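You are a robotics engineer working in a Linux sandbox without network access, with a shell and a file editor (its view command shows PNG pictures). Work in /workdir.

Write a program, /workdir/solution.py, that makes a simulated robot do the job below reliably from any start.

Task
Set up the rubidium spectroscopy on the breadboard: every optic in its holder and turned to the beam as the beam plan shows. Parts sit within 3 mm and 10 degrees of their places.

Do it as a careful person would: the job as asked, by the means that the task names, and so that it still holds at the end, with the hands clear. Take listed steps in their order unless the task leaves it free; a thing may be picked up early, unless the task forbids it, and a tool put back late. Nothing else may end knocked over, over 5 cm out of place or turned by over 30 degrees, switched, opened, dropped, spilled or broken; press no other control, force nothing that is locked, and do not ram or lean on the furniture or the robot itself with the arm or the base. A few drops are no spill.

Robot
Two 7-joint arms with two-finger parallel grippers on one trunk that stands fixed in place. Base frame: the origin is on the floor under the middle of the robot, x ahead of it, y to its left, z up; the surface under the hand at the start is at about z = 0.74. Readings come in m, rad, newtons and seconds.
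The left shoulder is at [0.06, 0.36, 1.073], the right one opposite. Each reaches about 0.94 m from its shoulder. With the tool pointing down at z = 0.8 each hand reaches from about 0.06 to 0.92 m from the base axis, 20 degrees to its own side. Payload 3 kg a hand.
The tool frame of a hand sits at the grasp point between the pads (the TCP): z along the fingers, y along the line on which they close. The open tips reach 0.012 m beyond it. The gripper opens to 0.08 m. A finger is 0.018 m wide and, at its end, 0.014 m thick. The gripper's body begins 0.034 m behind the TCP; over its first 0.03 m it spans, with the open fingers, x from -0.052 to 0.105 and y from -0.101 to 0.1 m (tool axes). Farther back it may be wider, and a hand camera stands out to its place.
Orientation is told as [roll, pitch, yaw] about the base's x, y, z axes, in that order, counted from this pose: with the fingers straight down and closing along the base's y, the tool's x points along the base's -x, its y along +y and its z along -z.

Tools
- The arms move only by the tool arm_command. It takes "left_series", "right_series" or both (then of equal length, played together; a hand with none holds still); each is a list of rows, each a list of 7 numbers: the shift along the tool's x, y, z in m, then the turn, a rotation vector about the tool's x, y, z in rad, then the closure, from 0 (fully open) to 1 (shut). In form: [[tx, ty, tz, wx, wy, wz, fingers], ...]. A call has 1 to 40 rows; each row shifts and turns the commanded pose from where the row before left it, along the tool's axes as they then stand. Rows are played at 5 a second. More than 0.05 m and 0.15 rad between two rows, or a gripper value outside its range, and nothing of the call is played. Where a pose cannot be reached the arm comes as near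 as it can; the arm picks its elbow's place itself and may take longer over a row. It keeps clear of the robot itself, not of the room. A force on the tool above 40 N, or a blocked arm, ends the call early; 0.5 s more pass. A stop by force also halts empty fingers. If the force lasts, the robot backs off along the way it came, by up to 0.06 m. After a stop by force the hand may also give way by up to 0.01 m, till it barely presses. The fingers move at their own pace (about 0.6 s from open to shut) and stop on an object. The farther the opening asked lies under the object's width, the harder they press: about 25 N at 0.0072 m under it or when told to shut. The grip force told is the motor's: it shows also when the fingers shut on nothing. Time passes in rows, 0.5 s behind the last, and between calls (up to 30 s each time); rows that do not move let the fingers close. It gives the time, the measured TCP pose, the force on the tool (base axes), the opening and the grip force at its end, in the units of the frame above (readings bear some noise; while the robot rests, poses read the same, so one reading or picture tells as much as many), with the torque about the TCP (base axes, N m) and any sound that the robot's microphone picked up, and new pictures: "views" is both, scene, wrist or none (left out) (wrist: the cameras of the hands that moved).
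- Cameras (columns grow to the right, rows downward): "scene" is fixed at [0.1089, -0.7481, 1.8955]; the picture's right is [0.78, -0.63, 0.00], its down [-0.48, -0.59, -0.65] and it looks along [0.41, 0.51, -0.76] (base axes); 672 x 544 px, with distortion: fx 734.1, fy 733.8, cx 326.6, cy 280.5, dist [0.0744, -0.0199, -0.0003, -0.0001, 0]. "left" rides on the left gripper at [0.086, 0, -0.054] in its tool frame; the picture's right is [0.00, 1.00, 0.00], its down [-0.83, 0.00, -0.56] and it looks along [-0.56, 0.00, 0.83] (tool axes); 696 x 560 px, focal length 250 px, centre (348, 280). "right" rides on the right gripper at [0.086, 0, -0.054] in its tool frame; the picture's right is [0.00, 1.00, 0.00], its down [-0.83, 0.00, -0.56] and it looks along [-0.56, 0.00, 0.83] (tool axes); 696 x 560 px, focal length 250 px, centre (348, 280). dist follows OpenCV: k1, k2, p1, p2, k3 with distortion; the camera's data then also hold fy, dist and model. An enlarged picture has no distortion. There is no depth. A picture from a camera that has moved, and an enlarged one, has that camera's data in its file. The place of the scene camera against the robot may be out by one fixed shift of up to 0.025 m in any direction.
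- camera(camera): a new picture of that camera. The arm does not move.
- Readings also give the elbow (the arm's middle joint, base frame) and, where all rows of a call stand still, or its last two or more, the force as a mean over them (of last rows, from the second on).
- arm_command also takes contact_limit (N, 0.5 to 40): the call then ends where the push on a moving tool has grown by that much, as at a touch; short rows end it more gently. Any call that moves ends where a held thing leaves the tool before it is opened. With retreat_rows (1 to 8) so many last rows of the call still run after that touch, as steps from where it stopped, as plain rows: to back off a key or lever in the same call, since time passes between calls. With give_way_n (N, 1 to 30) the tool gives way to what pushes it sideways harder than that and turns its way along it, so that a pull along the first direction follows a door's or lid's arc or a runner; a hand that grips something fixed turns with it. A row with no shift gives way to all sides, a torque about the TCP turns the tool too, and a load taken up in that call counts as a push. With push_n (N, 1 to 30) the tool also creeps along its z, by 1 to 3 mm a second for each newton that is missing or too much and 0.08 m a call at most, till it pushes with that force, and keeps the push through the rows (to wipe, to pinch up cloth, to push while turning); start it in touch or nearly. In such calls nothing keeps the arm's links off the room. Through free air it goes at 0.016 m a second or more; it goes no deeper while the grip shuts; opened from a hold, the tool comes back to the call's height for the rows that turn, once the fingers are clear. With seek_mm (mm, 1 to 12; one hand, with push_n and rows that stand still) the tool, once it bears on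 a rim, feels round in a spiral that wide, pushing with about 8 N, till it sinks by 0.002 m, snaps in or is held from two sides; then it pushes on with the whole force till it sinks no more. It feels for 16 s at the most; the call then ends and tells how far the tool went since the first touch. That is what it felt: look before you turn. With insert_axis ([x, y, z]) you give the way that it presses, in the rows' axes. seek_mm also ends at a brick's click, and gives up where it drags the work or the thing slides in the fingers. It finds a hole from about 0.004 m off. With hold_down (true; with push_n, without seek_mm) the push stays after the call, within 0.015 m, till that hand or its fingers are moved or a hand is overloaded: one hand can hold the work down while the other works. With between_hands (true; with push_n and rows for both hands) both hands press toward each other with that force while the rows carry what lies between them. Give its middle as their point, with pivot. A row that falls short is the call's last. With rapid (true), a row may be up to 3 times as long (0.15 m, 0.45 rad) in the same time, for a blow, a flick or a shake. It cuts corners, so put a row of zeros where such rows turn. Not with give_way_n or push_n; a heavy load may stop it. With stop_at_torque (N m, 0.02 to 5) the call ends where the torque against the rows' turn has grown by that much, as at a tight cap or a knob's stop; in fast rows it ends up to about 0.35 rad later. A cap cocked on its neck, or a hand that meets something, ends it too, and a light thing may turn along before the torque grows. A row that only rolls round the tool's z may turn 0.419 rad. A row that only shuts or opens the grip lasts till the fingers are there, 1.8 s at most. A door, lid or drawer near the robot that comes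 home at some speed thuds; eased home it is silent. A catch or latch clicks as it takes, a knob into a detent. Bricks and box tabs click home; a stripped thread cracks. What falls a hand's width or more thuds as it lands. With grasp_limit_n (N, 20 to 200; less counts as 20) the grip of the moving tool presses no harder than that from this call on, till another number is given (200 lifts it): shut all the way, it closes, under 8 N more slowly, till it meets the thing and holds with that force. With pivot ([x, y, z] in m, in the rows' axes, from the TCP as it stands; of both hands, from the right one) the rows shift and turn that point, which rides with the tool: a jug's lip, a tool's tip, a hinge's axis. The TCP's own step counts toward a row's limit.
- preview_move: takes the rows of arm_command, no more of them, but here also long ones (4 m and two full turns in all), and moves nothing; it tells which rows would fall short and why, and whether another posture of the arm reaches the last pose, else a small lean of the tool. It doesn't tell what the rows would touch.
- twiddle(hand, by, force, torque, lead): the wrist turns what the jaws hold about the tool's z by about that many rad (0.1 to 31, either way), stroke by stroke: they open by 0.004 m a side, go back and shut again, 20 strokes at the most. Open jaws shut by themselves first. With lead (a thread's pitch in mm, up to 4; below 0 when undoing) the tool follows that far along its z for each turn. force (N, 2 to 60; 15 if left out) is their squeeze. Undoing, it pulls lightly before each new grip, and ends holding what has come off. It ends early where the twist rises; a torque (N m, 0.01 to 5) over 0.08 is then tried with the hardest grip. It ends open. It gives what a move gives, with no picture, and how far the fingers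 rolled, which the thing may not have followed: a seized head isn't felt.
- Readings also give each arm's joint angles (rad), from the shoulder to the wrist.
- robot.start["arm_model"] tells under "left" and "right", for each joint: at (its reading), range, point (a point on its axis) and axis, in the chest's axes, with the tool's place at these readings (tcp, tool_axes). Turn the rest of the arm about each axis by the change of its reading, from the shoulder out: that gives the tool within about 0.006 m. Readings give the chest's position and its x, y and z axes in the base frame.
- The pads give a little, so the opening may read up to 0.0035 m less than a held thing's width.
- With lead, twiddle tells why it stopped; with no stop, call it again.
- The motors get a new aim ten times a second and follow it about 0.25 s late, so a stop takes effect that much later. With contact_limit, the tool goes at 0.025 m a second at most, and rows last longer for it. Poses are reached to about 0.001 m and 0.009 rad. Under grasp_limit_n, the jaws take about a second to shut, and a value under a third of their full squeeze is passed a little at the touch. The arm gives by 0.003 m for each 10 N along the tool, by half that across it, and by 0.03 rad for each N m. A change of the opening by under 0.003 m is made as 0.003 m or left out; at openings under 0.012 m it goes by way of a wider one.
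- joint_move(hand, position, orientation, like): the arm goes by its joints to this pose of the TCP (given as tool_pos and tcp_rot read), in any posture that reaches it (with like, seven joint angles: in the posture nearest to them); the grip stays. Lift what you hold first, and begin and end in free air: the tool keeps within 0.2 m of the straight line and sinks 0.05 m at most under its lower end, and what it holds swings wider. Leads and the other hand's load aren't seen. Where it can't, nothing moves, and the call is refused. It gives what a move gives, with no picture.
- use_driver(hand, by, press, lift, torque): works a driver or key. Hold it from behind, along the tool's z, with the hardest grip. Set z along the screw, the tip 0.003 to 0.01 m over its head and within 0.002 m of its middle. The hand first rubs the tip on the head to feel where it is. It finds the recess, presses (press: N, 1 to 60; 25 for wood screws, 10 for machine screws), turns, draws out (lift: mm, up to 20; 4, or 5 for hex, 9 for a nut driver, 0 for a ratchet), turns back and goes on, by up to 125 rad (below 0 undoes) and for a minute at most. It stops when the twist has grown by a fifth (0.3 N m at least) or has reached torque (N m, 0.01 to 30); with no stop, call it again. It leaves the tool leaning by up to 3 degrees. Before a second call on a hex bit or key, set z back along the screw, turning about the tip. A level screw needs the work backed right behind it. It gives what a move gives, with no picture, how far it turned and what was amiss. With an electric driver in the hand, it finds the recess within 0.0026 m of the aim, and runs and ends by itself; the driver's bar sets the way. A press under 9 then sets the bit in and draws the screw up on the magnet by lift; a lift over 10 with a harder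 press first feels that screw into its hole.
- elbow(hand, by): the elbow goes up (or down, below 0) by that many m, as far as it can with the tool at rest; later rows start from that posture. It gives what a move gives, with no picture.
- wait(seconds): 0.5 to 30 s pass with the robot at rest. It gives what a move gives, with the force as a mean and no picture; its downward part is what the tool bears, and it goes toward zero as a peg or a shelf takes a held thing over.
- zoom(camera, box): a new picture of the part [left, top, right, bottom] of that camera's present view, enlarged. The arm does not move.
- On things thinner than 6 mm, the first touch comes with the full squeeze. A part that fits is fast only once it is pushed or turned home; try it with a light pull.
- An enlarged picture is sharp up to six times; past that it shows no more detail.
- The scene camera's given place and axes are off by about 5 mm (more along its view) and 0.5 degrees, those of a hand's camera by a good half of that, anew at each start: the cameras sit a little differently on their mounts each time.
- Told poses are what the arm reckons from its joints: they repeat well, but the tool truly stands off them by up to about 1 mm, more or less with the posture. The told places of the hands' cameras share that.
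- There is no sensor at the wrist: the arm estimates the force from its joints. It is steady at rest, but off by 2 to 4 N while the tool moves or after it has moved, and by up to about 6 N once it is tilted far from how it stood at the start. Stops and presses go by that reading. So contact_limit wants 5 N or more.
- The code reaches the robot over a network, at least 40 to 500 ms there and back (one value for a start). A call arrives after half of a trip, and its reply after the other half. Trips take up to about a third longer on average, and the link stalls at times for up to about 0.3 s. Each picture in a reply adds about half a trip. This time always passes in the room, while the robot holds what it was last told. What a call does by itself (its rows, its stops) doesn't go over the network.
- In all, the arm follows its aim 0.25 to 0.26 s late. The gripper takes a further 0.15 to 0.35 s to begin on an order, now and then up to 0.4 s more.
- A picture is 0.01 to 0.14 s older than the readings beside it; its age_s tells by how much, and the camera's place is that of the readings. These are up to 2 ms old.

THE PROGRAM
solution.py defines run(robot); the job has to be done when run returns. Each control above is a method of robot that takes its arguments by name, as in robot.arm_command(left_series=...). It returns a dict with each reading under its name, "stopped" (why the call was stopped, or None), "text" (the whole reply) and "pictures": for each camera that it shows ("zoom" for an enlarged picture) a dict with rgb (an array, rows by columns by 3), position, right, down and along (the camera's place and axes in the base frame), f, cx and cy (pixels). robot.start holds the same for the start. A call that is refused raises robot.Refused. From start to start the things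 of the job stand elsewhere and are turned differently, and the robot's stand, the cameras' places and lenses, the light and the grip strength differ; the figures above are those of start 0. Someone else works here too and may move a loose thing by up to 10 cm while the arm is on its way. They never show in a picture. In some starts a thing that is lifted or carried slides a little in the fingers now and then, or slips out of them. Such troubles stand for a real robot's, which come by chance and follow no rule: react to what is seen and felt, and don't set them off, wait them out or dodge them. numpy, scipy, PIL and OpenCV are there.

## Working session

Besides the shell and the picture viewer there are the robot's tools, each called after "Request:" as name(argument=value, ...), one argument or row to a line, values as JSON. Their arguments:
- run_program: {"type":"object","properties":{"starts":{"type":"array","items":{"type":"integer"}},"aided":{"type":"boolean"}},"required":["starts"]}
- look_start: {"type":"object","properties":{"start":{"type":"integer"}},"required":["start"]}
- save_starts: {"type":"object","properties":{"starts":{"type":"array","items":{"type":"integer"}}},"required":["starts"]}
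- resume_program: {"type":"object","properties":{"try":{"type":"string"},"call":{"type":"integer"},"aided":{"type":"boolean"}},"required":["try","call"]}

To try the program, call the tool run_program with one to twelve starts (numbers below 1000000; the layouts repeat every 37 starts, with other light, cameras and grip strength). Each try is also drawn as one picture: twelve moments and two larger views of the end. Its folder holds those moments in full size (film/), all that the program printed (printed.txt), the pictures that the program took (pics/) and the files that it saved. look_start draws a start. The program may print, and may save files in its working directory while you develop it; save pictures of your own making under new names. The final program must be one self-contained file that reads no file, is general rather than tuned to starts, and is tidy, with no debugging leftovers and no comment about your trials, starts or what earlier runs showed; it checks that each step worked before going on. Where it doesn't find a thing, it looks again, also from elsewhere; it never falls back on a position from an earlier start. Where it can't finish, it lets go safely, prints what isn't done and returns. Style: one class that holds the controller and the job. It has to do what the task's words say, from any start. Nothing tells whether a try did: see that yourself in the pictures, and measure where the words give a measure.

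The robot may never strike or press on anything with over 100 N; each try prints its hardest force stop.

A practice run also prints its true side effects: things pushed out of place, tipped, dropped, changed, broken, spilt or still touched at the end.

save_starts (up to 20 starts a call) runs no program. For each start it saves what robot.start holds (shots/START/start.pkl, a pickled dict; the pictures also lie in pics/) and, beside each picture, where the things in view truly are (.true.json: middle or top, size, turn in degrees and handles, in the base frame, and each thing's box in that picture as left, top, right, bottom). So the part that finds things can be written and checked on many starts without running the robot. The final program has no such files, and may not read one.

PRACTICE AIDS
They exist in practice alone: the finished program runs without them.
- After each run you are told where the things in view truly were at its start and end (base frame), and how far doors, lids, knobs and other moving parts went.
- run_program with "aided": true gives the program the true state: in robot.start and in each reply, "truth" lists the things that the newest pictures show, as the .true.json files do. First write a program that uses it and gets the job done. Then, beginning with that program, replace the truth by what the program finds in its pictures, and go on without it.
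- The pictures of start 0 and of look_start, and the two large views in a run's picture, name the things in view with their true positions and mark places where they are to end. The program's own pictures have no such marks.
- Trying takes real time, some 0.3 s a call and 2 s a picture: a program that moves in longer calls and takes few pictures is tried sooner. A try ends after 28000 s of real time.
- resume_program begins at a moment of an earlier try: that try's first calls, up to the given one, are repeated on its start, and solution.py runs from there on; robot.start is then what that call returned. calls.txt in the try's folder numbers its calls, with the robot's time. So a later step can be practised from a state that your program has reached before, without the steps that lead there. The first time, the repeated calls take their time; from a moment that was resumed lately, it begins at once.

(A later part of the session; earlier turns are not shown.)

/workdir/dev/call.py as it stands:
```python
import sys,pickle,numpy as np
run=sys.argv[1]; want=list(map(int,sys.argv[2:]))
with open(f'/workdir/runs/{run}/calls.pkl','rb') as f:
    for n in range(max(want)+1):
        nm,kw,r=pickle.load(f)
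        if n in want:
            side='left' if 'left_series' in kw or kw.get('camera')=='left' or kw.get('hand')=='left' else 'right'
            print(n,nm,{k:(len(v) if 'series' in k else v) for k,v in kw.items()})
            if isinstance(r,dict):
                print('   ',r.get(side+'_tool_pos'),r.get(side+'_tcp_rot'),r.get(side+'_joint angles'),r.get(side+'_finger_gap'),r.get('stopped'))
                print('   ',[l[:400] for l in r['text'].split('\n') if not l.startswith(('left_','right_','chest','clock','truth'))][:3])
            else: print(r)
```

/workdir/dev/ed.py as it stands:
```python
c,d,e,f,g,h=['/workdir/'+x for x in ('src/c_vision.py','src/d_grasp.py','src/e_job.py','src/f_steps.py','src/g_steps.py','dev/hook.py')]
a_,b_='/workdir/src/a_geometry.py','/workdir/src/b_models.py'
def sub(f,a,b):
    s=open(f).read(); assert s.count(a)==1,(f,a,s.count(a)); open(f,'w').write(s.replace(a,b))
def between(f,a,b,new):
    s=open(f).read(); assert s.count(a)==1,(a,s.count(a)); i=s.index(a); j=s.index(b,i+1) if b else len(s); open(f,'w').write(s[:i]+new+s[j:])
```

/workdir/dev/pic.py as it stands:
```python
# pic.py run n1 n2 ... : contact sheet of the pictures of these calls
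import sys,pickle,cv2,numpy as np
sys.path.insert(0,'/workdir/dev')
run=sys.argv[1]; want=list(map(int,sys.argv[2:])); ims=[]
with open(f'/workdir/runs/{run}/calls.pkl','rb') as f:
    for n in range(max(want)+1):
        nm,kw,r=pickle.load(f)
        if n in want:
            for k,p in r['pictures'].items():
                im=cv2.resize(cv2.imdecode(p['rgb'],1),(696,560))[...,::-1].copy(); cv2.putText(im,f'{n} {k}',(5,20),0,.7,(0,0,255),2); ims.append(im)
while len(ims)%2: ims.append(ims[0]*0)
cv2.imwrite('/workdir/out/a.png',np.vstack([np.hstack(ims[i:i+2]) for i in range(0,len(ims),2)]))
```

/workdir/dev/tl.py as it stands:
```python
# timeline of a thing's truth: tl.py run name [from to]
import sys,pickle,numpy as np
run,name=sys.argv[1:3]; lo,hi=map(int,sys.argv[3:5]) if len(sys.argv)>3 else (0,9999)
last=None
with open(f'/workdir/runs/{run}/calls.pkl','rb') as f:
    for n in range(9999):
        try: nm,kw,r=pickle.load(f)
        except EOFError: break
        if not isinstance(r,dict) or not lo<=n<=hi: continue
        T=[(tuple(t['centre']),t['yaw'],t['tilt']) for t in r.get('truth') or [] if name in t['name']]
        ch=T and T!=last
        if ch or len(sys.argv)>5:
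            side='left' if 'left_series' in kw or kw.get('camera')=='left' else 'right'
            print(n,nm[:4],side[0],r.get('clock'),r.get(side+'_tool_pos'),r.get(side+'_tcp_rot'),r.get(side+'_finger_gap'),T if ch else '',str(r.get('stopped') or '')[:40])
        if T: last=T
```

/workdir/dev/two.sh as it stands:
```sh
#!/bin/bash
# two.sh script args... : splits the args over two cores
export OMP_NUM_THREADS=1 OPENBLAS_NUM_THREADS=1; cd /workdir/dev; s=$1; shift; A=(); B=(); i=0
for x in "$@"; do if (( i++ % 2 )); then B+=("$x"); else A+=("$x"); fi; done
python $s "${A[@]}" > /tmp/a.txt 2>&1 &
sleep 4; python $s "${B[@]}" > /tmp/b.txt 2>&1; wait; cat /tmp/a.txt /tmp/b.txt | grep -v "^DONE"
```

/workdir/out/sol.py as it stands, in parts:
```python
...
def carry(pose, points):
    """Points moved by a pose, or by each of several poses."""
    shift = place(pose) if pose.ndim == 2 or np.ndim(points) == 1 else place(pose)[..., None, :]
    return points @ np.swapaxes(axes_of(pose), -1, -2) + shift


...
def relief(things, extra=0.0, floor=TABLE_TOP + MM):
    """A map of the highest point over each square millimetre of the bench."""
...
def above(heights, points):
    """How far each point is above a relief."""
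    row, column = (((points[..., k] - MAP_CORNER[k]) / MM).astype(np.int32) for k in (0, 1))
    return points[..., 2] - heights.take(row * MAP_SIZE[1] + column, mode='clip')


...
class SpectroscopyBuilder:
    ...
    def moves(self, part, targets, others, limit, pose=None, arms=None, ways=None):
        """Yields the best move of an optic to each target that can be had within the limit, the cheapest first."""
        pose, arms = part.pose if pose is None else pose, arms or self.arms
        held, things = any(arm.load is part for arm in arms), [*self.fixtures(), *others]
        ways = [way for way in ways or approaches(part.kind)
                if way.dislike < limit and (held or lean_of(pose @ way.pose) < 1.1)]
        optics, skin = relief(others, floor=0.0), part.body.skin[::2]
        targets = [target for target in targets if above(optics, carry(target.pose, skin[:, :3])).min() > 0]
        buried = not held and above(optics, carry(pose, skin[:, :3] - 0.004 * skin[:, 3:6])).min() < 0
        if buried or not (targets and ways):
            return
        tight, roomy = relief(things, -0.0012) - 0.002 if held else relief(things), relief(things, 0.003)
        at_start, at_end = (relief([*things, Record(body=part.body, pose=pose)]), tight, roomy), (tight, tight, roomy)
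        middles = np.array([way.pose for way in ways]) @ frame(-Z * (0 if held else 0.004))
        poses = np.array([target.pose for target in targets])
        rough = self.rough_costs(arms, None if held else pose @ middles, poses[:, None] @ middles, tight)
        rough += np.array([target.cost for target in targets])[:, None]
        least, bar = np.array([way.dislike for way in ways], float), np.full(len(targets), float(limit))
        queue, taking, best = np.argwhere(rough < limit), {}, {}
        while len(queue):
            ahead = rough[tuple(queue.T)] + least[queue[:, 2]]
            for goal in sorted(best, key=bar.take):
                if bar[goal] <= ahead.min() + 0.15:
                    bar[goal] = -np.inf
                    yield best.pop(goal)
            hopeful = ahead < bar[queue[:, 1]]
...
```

```bash
cd /workdir/dev && python call.py 023_start52 65 66 67 2>&1 | cut -c1-400 | head -40; python pic.py 023_start52 65 68 70 77; python tl.py 023_start52 "splitter cube" 60 80 all | cut -c1-150
```

```text
65 camera {'camera': 'left'}
    None None None None None
    ['taken']
66 arm_command {'left_series': 3, 'views': 'none', 'contact_limit': 8}
    [0.5991, 0.3343, 0.8349] [-0.005, 0.014, -2.651] [-0.518, 0.44, 0.538, 2.246, -0.456, 0.546, -2.281] 0.0336 stopped in row 3 (left hand): the force on the tool changed by as much as was asked; the commanded pose now lies on the row's line, as far along as the tool got
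    ["left joints allow a turn about the tool's z of: [1.745, -5.411]", "stopped in row 3 (left hand): the force on the tool changed by as much as was asked; the commanded pose now lies on the row's line, as far along as the tool got"]
67 arm_command {'left_series': 7, 'views': 'none'}
    [0.599, 0.3351, 0.9105] [-0.002, 0.007, -2.651] [-0.616, 0.265, 0.661, 2.251, -0.264, 0.691, -2.417] 0.0336 None
    ["left joints allow a turn about the tool's z of: [1.745, -4.712]"]
60 came l None None None None [((0.705, 0.128, 0.786), 119.0, 0)] 
61 arm_ l 126.6 [0.7067, 0.1275, 0.7987] [0.0, 0.003, -1.075] 0.049  
62 arm_ l 127.8 [0.7066, 0.1276, 0.7986] [0.0, 0.003, -1.075] 0.0337 [((0.706, 0.128, 0.787), 118.0, 1)] 
63 arm_ l 130.1 [0.707, 0.1285, 0.8487] [-0.002, 0.005, -1.075] 0.0337 [((0.707, 0.13, 0.837), 118.0, 1)] 
64 arm_ l 134.7 [0.5972, 0.334, 0.8802] [0.0, 0.0, -2.644] 0.0337 [((0.597, 0.335, 0.868), 28.0, 1)] 
65 came l None None None None [((0.597, 0.335, 0.868), 29.0, 1)] 
66 arm_ l 138.7 [0.5991, 0.3343, 0.8349] [-0.005, 0.014, -2.651] 0.0336 [((0.6, 0.336, 0.819), 28.0, 7)] stopped in row 3 (left hand): the force 
67 arm_ l 140.8 [0.599, 0.3351, 0.9105] [-0.002, 0.007, -2.651] 0.0336 [((0.6, 0.336, 0.895), 28.0, 7)] 
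68 arm_ l 141.8 [0.536, 0.3118, 0.911] [-0.003, -0.005, -2.792] 0.0336 [((0.536, 0.313, 0.896), 20.0, 6)] 
69 came l None None None None  
70 arm_ l 143.5 [0.6859, 0.3664, 0.9101] [0.0, -0.003, -2.793] 0.0335 [((0.687, 0.367, 0.89), 20.0, 6)] 
71 came l None None None None [((0.687, 0.368, 0.889), 20.0, 6)] 
72 arm_ l 146.0 [0.6145, 0.4268, 0.9106] [-0.007, 0.002, -1.751] 0.0335 [((0.614, 0.429, 0.891), 80.0, 6)] 
73 came l None None None None [((0.614, 0.429, 0.89), 80.0, 6)] 
74 arm_ l 147.9 [0.5022, 0.3013, 0.9107] [-0.002, -0.004, -1.395] 0.0335 [((0.502, 0.303, 0.891), 100.0, 6)] 
75 came l None None None None  
76 arm_ l 151.7 [0.5984, 0.3347, 0.9099] [-0.007, 0.005, -2.639] 0.0335 [((0.599, 0.336, 0.89), 29.0, 7)] 
77 came l None None None None  
78 arm_ l 153.8 [0.5984, 0.3345, 0.9192] [-0.007, 0.005, -2.646] 0.0335 [((0.599, 0.336, 0.899), 28.0, 7)] 
79 arm_ l 157.0 [0.5989, 0.4075, 0.9183] [-0.003, -0.134, -1.063] 0.0335 [((0.599, 0.407, 0.899), 119.0, 1)] 
80 came l None None None None [((0.599, 0.406, 0.899), 119.0, 1)] 
```

View /workdir/out/a.png

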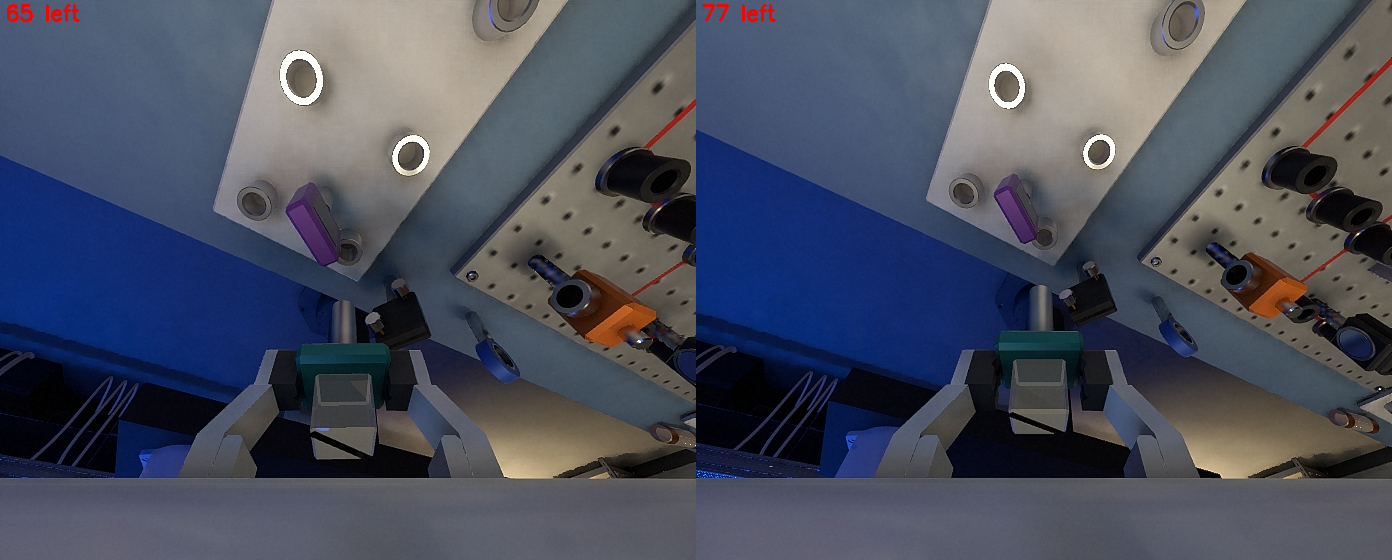

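```bash
cd /workdir/dev; cat > /tmp/p.py <<'E'
from ed import *
sub(f,'''        targets = [target for target in targets if above(optics, carry(target.pose, skin[:, :3])).min() > 0]
''','''        outer = np.r_[part.body.corners, skin[:, :3]]
        targets = [target for target in targets if above(optics, carry(target.pose, outer)).min() > 0]
''')
sub(f,'''        rough += np.array([target.cost for target in targets])[:, None]
''','''        snug = above(relief(others, 0.003, 0.0), carry(poses, outer)).min(1) < 0
        rough += (snug + [target.cost for target in targets])[:, None]
''')
E
PYTHONPATH=.:$PYTHONPATH python /tmp/p.py; timeout 580 ./two.sh t28.py 023_start52:53 023_start54:30 022_start40:30 023_start56:30 | cut -c1-900; tail -n +88 /tmp/s1.txt | grep -vc " ok "; wc -l /tmp/s1.txt
```

```text
023_start52:53 ok 16 cube>socket:l1.9(w34 l0/0) lens>socket:r0.7 mirr>HOME:l0.4 dump>HOME:l0.3 coll>HOME:r2.5(w16 l21/21) cube>HOME:l1.7(w34 l0/0) mirr>HOME:l0.1 blue>HOME:l0.0 yell>HOME:r1.3(w38 l30/30) filt>HOME:l1.1(w36 l15/15) mirr>HOME:r0.1 lens>socket:r0.0 cell>HOME:r1.7(w25 l15/15) mirr>HOME:r0.1 lens>HOME:r0.0 phot>HOME:l0.2 t28
022_start40:30 ok 23 filt>socket:r0.5 iris>HOME:l0.8 cell>floor:r0.5 mirr>socket:r0.6 mirr>socket:r0.1 lens>socket:r1.4(w12 l15/15) mirr>socket:l0.3 phot>socket:l1.3(w32 l30/60) cube>socket:l4.1(w34 l45/45) coll>HOME:r0.2 dump>HOME:r0.1 mirr>socket:r1.4(w38 l15/15) mirr>HOME:l0.2 cube>HOME:l1.9(w20 l0/0) cell>HOME:r0.0 mirr>HOME:l0.1 blue>HOME:l0.0 yell>HOME:r0.0 filt>HOME:r0.1 mirr>HOME:r0.1 mirr>HOME:l0.1 lens>HOME:r0.0 phot>HOME:r0.1 t51
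023_start54:30 ok 21 iris>HOME:l0.0 cell>floor:r0.7 yell>socket:r0.0 filt>socket:r0.1 mirr>socket:r0.6 DRAG lens[ 0. 50.] l30 lens>floor:l4.4(w38 l8/0) lens>socket:l1.9(w38 l30/64) coll>HOME:l0.0 mirr>HOME:l0.1 dump>HOME:r0.0 cube>HOME:l1.7(w34 l0/0) mirr>HOME:l0.2 blue>HOME:l0.2 yell>HOME:r0.0 filt>HOME:r0.1 cell>HOME:r0.0 mirr>HOME:r0.1 mirr>HOME:l0.1 lens>HOME:l0.0 phot>HOME:l0.9(w32 l15/15) t164
023_start56:30 ok 18 mirr>HOME:l1.1(w38 l0/0) cube>socket:l2.1(w34 l0/0) cell>floor:r0.6 mirr>socket:r0.8 lens>socket:r0.0 coll>HOME:r0.3 iris>HOME:l0.0 dump>HOME:l0.0 cube>HOME:l1.7(w34 l0/0) cell>HOME:r0.0 mirr>HOME:l0.1 blue>HOME:l0.0 yell>HOME:r0.0 filt>HOME:r0.1 mirr>HOME:r0.1 mirr>HOME:r0.1 lens>HOME:r0.0 phot>HOME:l0.0 t23
0
91 /tmp/s1.txt
```

```bash
cd /workdir; pkill -f t41.py; ls; cat dev/mk.sh; wc -l src/*.py; awk 'length>120{print FILENAME": "FNR}' src/*.py
```

```text
__pycache__
dev
out
pics
runs
shots
solution.py
src
start0
#!/bin/bash
# mk.sh [final] : builds solution.py with (default) or without the dev hook
cd /workdir; dev/build.sh
if [ "$1" = final ]; then cp out/sol.py solution.py; else cat out/sol.py dev/hook.py > solution.py; fi
python -m py_compile solution.py && python -m pyflakes out/sol.py 2>/dev/null; wc -l solution.py
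   169 src/a_geometry.py
    81 src/b_models.py
   530 src/c_vision.py
   259 src/d_grasp.py
   434 src/e_job.py
   265 src/f_steps.py
   328 src/g_steps.py
  2066 total
```

```bash
cd /workdir; cat src/a_geometry.py src/b_models.py
```

```text
"""Sets up the rubidium spectroscopy on the breadboard.

The hand cameras find the board, the stands, the cards and the fourteen optics by matching solid models to the
pictures. Each optic is then measured from close by, taken with a grasp that clears its neighbours, measured again in
the fingers, lowered into its holder and checked. Lengths are in metres unless a table says millimetres.
"""
from functools import lru_cache, partial
from itertools import islice, product
from types import SimpleNamespace as Record

import cv2
import numpy as np
from scipy.ndimage import maximum_filter
from scipy.optimize import least_squares, linear_sum_assignment
from scipy.spatial import ConvexHull
from scipy.spatial.transform import Rotation

MM = 0.001
X, Y, Z = np.eye(3)


# ---------------------------------------------------------------- poses and solids

def length(vectors):
    return np.linalg.norm(vectors, axis=-1)


def unit(vectors):
    return vectors / np.maximum(length(vectors), 1e-12)[..., None]


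def turn(vectors):
    """Rotation matrices from rotation vectors."""
    vectors = np.asarray(vectors, float)
    return Rotation.from_rotvec(vectors.reshape(-1, 3)).as_matrix().reshape(*vectors.shape, 3)


def turn_of(matrices):
    return Rotation.from_matrix(matrices.reshape(-1, 3, 3)).as_rotvec().reshape(matrices.shape[:-1])


def about(axis, degrees):
    return turn(np.radians(degrees)[..., None] * axis)


def swing(start, end):
    """The least rotation that takes one direction to another."""
    axis = np.cross(start, end)
    if length(axis) < 1e-6:
        axis = np.cross(start, [0.36, 0.48, 0.8])
    return turn(unit(axis) * np.arctan2(length(np.cross(start, end)), start @ end))


def frame(position=(0, 0, 0), axes=np.eye(3)):
    position = np.asarray(position, float)
    pose = np.zeros(np.broadcast_shapes(position.shape[:-1], axes.shape[:-2]) + (4, 4))
    pose[..., :3, :3], pose[..., :3, 3], pose[..., 3, 3] = axes, position, 1
    return pose


def place(pose):
    return pose[..., :3, 3]


def axes_of(pose):
    return pose[..., :3, :3]


def inverse(pose):
    back = np.swapaxes(axes_of(pose), -1, -2)
    return frame(-(back @ place(pose)[..., None])[..., 0], back)


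def carry(pose, points):
    """Points moved by a pose, or by each of several poses."""
    shift = place(pose) if pose.ndim == 2 or np.ndim(points) == 1 else place(pose)[..., None, :]
    return points @ np.swapaxes(axes_of(pose), -1, -2) + shift


def nudged(pose, change, pivot):
    """A pose shifted by change[:3] and turned by change[3:] about a pivot."""
    return frame(pivot + change[..., :3], turn(change[..., 3:])) @ frame(-pivot) @ pose


def nearest(things, other, count):
    return sorted(things, key=lambda thing: length(place(thing.pose) - place(other.pose)))[:count]


def evenly(weights, count):
    """Indices spread over a list in proportion to its weights."""
    total = np.cumsum(weights + 1e-15)
    return np.searchsorted(total, (np.arange(count) + 0.5) / count * total[-1])


def solid(corners, tone):
    """A convex solid, from its corners in millimetres, with samples of its edges and of its skin."""
    hull = ConvexHull(np.asarray(corners, float) * MM)
    corners, normals = hull.points, hull.equations[:, :3]
    edges = []
    for face, triangle in enumerate(hull.simplices):
        for side, other in enumerate(hull.neighbors[face]):
            if other > face and normals[face] @ normals[other] < 0.9999:
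                a, b = corners[np.delete(triangle, side)]
                count = int(np.clip(np.ceil(length(b - a) / 0.003), 1, 40))
                rest = [*unit(b - a), *normals[face], *normals[other], length(b - a) / count]
                edges += [[*(a + (b - a) * (step + 0.5) / count), *rest] for step in range(count)]
    triangles = corners[hull.simplices]
    count = int(np.clip(hull.area / 0.003 ** 2, 12, 1000))
    faces = evenly(length(np.cross(triangles[:, 1] - triangles[:, 0], triangles[:, 2] - triangles[:, 0])), count)
    blend = np.random.default_rng(0).dirichlet(np.ones(3), count)
    skin = np.c_[np.einsum('ni,nij->nj', blend, triangles[faces]), normals[faces], np.full(count, hull.area / count)]
    planes = hull.equations[np.unique(hull.equations.round(5) + 0.0, axis=0, return_index=True)[1]]
    return Record(corners=corners, planes=planes, edges=np.array(edges), skin=skin, volume=hull.volume, tone=tone)


def box(centre, size, tone, chamfer=0.0):
    signs = np.array(list(product((-1, 1), repeat=3)))
    halves = np.array(size) / 2 - chamfer * (1 - np.eye(3)[:3 if chamfer else 1])
    return solid(np.concatenate([signs * half for half in halves]) + centre, tone)


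def rod(centre, axis, diameter, span, tone, sides=24):
    angles = (np.arange(sides) + 0.5) * 2 * np.pi / sides
    rim = (np.outer(np.cos(angles), np.roll(axis, 1)) + np.outer(np.sin(angles), np.roll(axis, 2))) * diameter / 2
    return solid(np.concatenate([rim + axis * span / 2, rim - axis * span / 2]) + centre, tone)


def shape(*solids):
    """Several solids as one rigid body; centre is that of its mass, head that of its first solid."""
    most = max(len(s.planes) for s in solids)
    corners = np.concatenate([s.corners for s in solids])
    centre = np.average([s.corners.mean(0) for s in solids], 0, [s.volume for s in solids])
    return Record(solids=solids, corners=corners, centre=centre, head=solids[0].corners.mean(0),
                  radius=length(corners - centre).max(),
                  planes=np.array([np.resize(s.planes, (most, 4)) for s in solids]),
                  tones=np.array([s.tone for s in solids]),
                  edges=np.concatenate([s.edges for s in solids]),
                  edge_owner=np.concatenate([np.full(len(s.edges), k) for k, s in enumerate(solids)]),
                  skin=np.concatenate([s.skin for s in solids]),
                  skin_owner=np.concatenate([np.full(len(s.skin), k) for k, s in enumerate(solids)]))


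def hidden(body, points, owners, eye):
    """Which points of a body are hidden from the eye by its other solids."""
    start = body.planes[..., :3] @ points.T + body.planes[..., 3:]
    end = (body.planes[..., :3] @ eye + body.planes[..., 3])[..., None]
    with np.errstate(divide='ignore', invalid='ignore'):
        at = start / (start - end)
    enter = np.where(start > 0, np.where(end > 0, 1, at), 0).max(1)
    leave = np.where((start <= 0) & (end > 0), at, 1).min(1)
    blocked = (leave - enter > 2e-3) & (body.tones != 'glass')[:, None]
    blocked[owners, np.arange(len(points))] = False
    return blocked.any(0)


def outline(body, eye, most=300):
    """The visible edges of a body: points, the directions across them, and which of them are silhouettes."""
    edges = body.edges
    ray = eye - edges[:, :3]
    first, second = (ray * edges[:, 6:9]).sum(1) > 0, (ray * edges[:, 9:12]).sum(1) > 0
    rim = first != second
    crease = first & second & ((edges[:, 6:9] * edges[:, 9:12]).sum(1) < 0.8)
    keep = np.flatnonzero(rim | crease)
    if len(keep) > 1:
        keep = keep[np.unique(evenly(edges[keep, 12] * length(np.cross(edges[keep, 3:6], unit(ray[keep]))), most))]
    keep = keep[~hidden(body, edges[keep, :3], body.edge_owner[keep], eye)]
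    across = unit(np.cross(edges[keep, 3:6], ray[keep]))
    across *= np.sign((across * (edges[keep, 6:9] + edges[keep, 9:12])).sum(1))[:, None]
    return edges[keep, :3], across, rim[keep]


# ---------------------------------------------------------------- the things on the bench (millimetres)

POST = rod((0, 0, 19), Z, 12.6, 38, 'steel')


def ring(tone, diameter, *more):
    return shape(rod((0, 0, 57), Y, diameter, 12, tone, 32), rod((0, 0, 57), Y, 24, 12.6, 'steel'), POST, *more)


def cradle(x, y, axis_height, floor):
    """The two forks and end stops that carry the cell."""
    solids = []
    for side in (-1, 1):
        for shift, size, top in (((0, 27), (34, 8), -12.5), ((-15, 27), (4, 8), -0.5), ((15, 27), (4, 8), -0.5),
                                 ((0, 37.5), (16, 3), -6.5)):
            height = axis_height + top - floor
            solids.append(box((x + shift[0], y + side * shift[1], floor + height / 2), (*size, height), 'silver'))
    return solids


# An optic's frame: origin under its post, z up, its front towards -y. The cell lies along x.
SHAPES = {
    'collimator': shape(box((0, 0, 55), (30, 14, 34), 'red', 1.8), rod((0, -17.4, 57), Y, 16, 20.8, 'brass'),
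                        rod((0, 12.4, 57), Y, 7.5, 10.8, 'steel', 8), POST),
    'iris': ring('silver', 38, rod((0, 0, 57), Y, 9, 13, 'black', 12), rod((0, 0, 80), Z, 3.5, 8, 'steel', 8)),
    'mirror': shape(box((0, 3.9, 57), (38, 10, 38), 'black', 1.8), box((0, -5.7, 57), (36, 6.6, 36), 'black', 1.3),
                    rod((0, -9.4, 57), Y, 29, 1, 'steel'),
                    *[rod((-s, 20.4, 57 + s), Y, 12.5, 7.4, 'steel', 10) for s in (-12, 12)],
                    *[rod((-s, 13, 57 + s), Y, 5, 8, 'brass', 8) for s in (-12, 12)], POST),
    'dump': shape(rod((0, 4, 57.3), Y, 22, 24, 'grey'), rod((0, -10, 57.3), Y, 21.6, 3.6, 'steel'),
                  *[rod((0, y, 57.3), Y, 27, 2, 'grey') for y in (1, 6, 11)],
                  box((0, 0, 43), (12, 12, 10), 'grey'), POST),
    'blue waveplate': ring('blue', 37.4),
    'yellow waveplate': ring('yellow', 37.4),
    'lens': ring('green', 37.6),
    'cube': shape(box((0, 0, 42), (34, 34, 8), 'teal', 1.8), box((0, 0, 56.3), (20, 20, 20.6), 'glass'),
                  solid([[s + t, s - t, z] for s in (-9.6, 9.6) for t in (-1, 1) for z in (66.2, 66.8)], 'black'),
                  POST),
    'cell': shape(*[rod((x, 0, 0), X, 25, 14.4, 'copper') for x in (-27.2, 27.2)],
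                  rod((0, 0, 0), X, 24.6, 40, 'glass')),
    'filter': shape(box((0, 0, 56), (36, 10, 36), 'purple', 1.8), box((0, 0, 56), (24, 10.6, 24), 'black'), POST),
    'photodiode': shape(box((0, 4, 58.3), (32, 24, 40.6), 'orange', 2.8), rod((0, -12.2, 57), Y, 22, 8.6, 'steel'),
                        rod((0, 6, 84), Z, 9.4, 11, 'steel', 12), POST),
}
ROUND_HEADS = ('iris', 'blue waveplate', 'yellow waveplate', 'lens', 'dump')
TWO_WAYS = ('iris', 'blue waveplate', 'yellow waveplate', 'lens', 'cube', 'cell', 'filter')

# The beam plan in the leaflet's order: optic, place on the board (x away from the robot, y left), turn in degrees.
PLAN = (('collimator', 95, 0, 180), ('iris', 95, 115, 0), ('mirror', 95, 185, -45), ('dump', 55, 65, -90),
        ('mirror', 0, 185, 45), ('blue waveplate', 0, 125, 0), ('cube', 0, 65, 90), ('cell', 0, -8, 90),
        ('yellow waveplate', 0, -80, 0), ('filter', 0, -130, 0), ('mirror', 0, -185, 180),
        ('mirror', -78, 65, 45), ('lens', -78, -20, 0), ('photodiode', -78, -105, 180))
BEAM_LINES = (((95, 0), (95, 185)), ((95, 185), (0, 185)), ((0, 185), (0, -185)),
              ((55, 65), (-78, 65)), ((-78, 65), (-78, -105)))
HOLES = np.array([[(i - 4.5) * 25, (j - 8.5) * 25, 0] for i in range(10) for j in range(18)
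                  if not (i in (0, 9) and j in (0, 17))]) * MM

TABLE_TOP, BOARD_TOP = 0.740, 0.753
TABLE = shape(box((145, 0, -23), (700, 1220, 20), 'table'))
BOARD = shape(box((0, 0, -6.5), (260, 450, 13), 'board'), *cradle(0, -8, 63, 0),
              *[rod((x, y, z / 2), Z, diameter, z, 'black', 16) for kind, x, y, _ in PLAN if kind != 'cell'
                for diameter, z in ((25, 30), (31, 5))])
SOCKETS = {1: [*product((-114, -38, 38), (-36, 36)), (114, 36)], -1: [*product((-114, -38, 38), (-36, 36))]}
STANDS = {side: shape(box((0, 0, 5.5), (290, 132, 11), 'white'), *(cradle(110, 0, 31, 11) if side < 0 else ()),
                      *[rod((x, y, 21), Z, 22, 20, 'silver', 16) for x, y in SOCKETS[side]]) for side in SOCKETS}
SEATS = {'holder': shape(rod((0, 0, 9), Z, 25, 30, 'black'), rod((0, 0, -3.5), Z, 31, 5, 'black')),
         'socket': shape(rod((0, 0, 10), Z, 22, 20, 'silver')),
         'cradle': shape(*[solid(one.corners[:, [1, 0, 2]] / MM, one.tone) for one in cradle(0, 0, 0, -63)])}
CARD = shape(solid([(x, y, z) for x, z in ((0, 0), (140, 265), (188, 0)) for y in (-210, 210)], 'card'))
# Flattens a card onto the lower part of its front face.
CARD_FACE = np.array([[0, 0, 0.21, 0], [0, 1, 0, 0], [0, 0, 0.4, 0], [0, 0, 0, 1]])

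# Colours against the board's grey: log brightness, log red over green, log blue over green.
TONES = {'red': (-0.8, 0.87, 0.0), 'orange': (-0.6, 0.53, -0.55), 'copper': (-0.5, 0.38, -0.3),
         'brass': (-0.6, 0.18, -0.45), 'yellow': (-0.4, 0.14, -0.9), 'green': (-0.7, -0.64, -0.4),
         'teal': (-0.3, -0.62, 0.05), 'blue': (-0.5, -0.38, 0.66), 'purple': (-0.6, 0.34, 0.66),
         'black': (-1.35, -0.02, 0.08), 'grey': (-0.7, -0.02, 0.06), 'steel': (-0.7, -0.05, 0.12),
         'silver': (0.0, -0.03, 0.06), 'table': (-0.03, -0.21, 0.19), 'board': (0.1, 0.0, 0.0),
         'white': (0.35, -0.01, -0.02), 'card': (0.3, 0.03, -0.02)}
```

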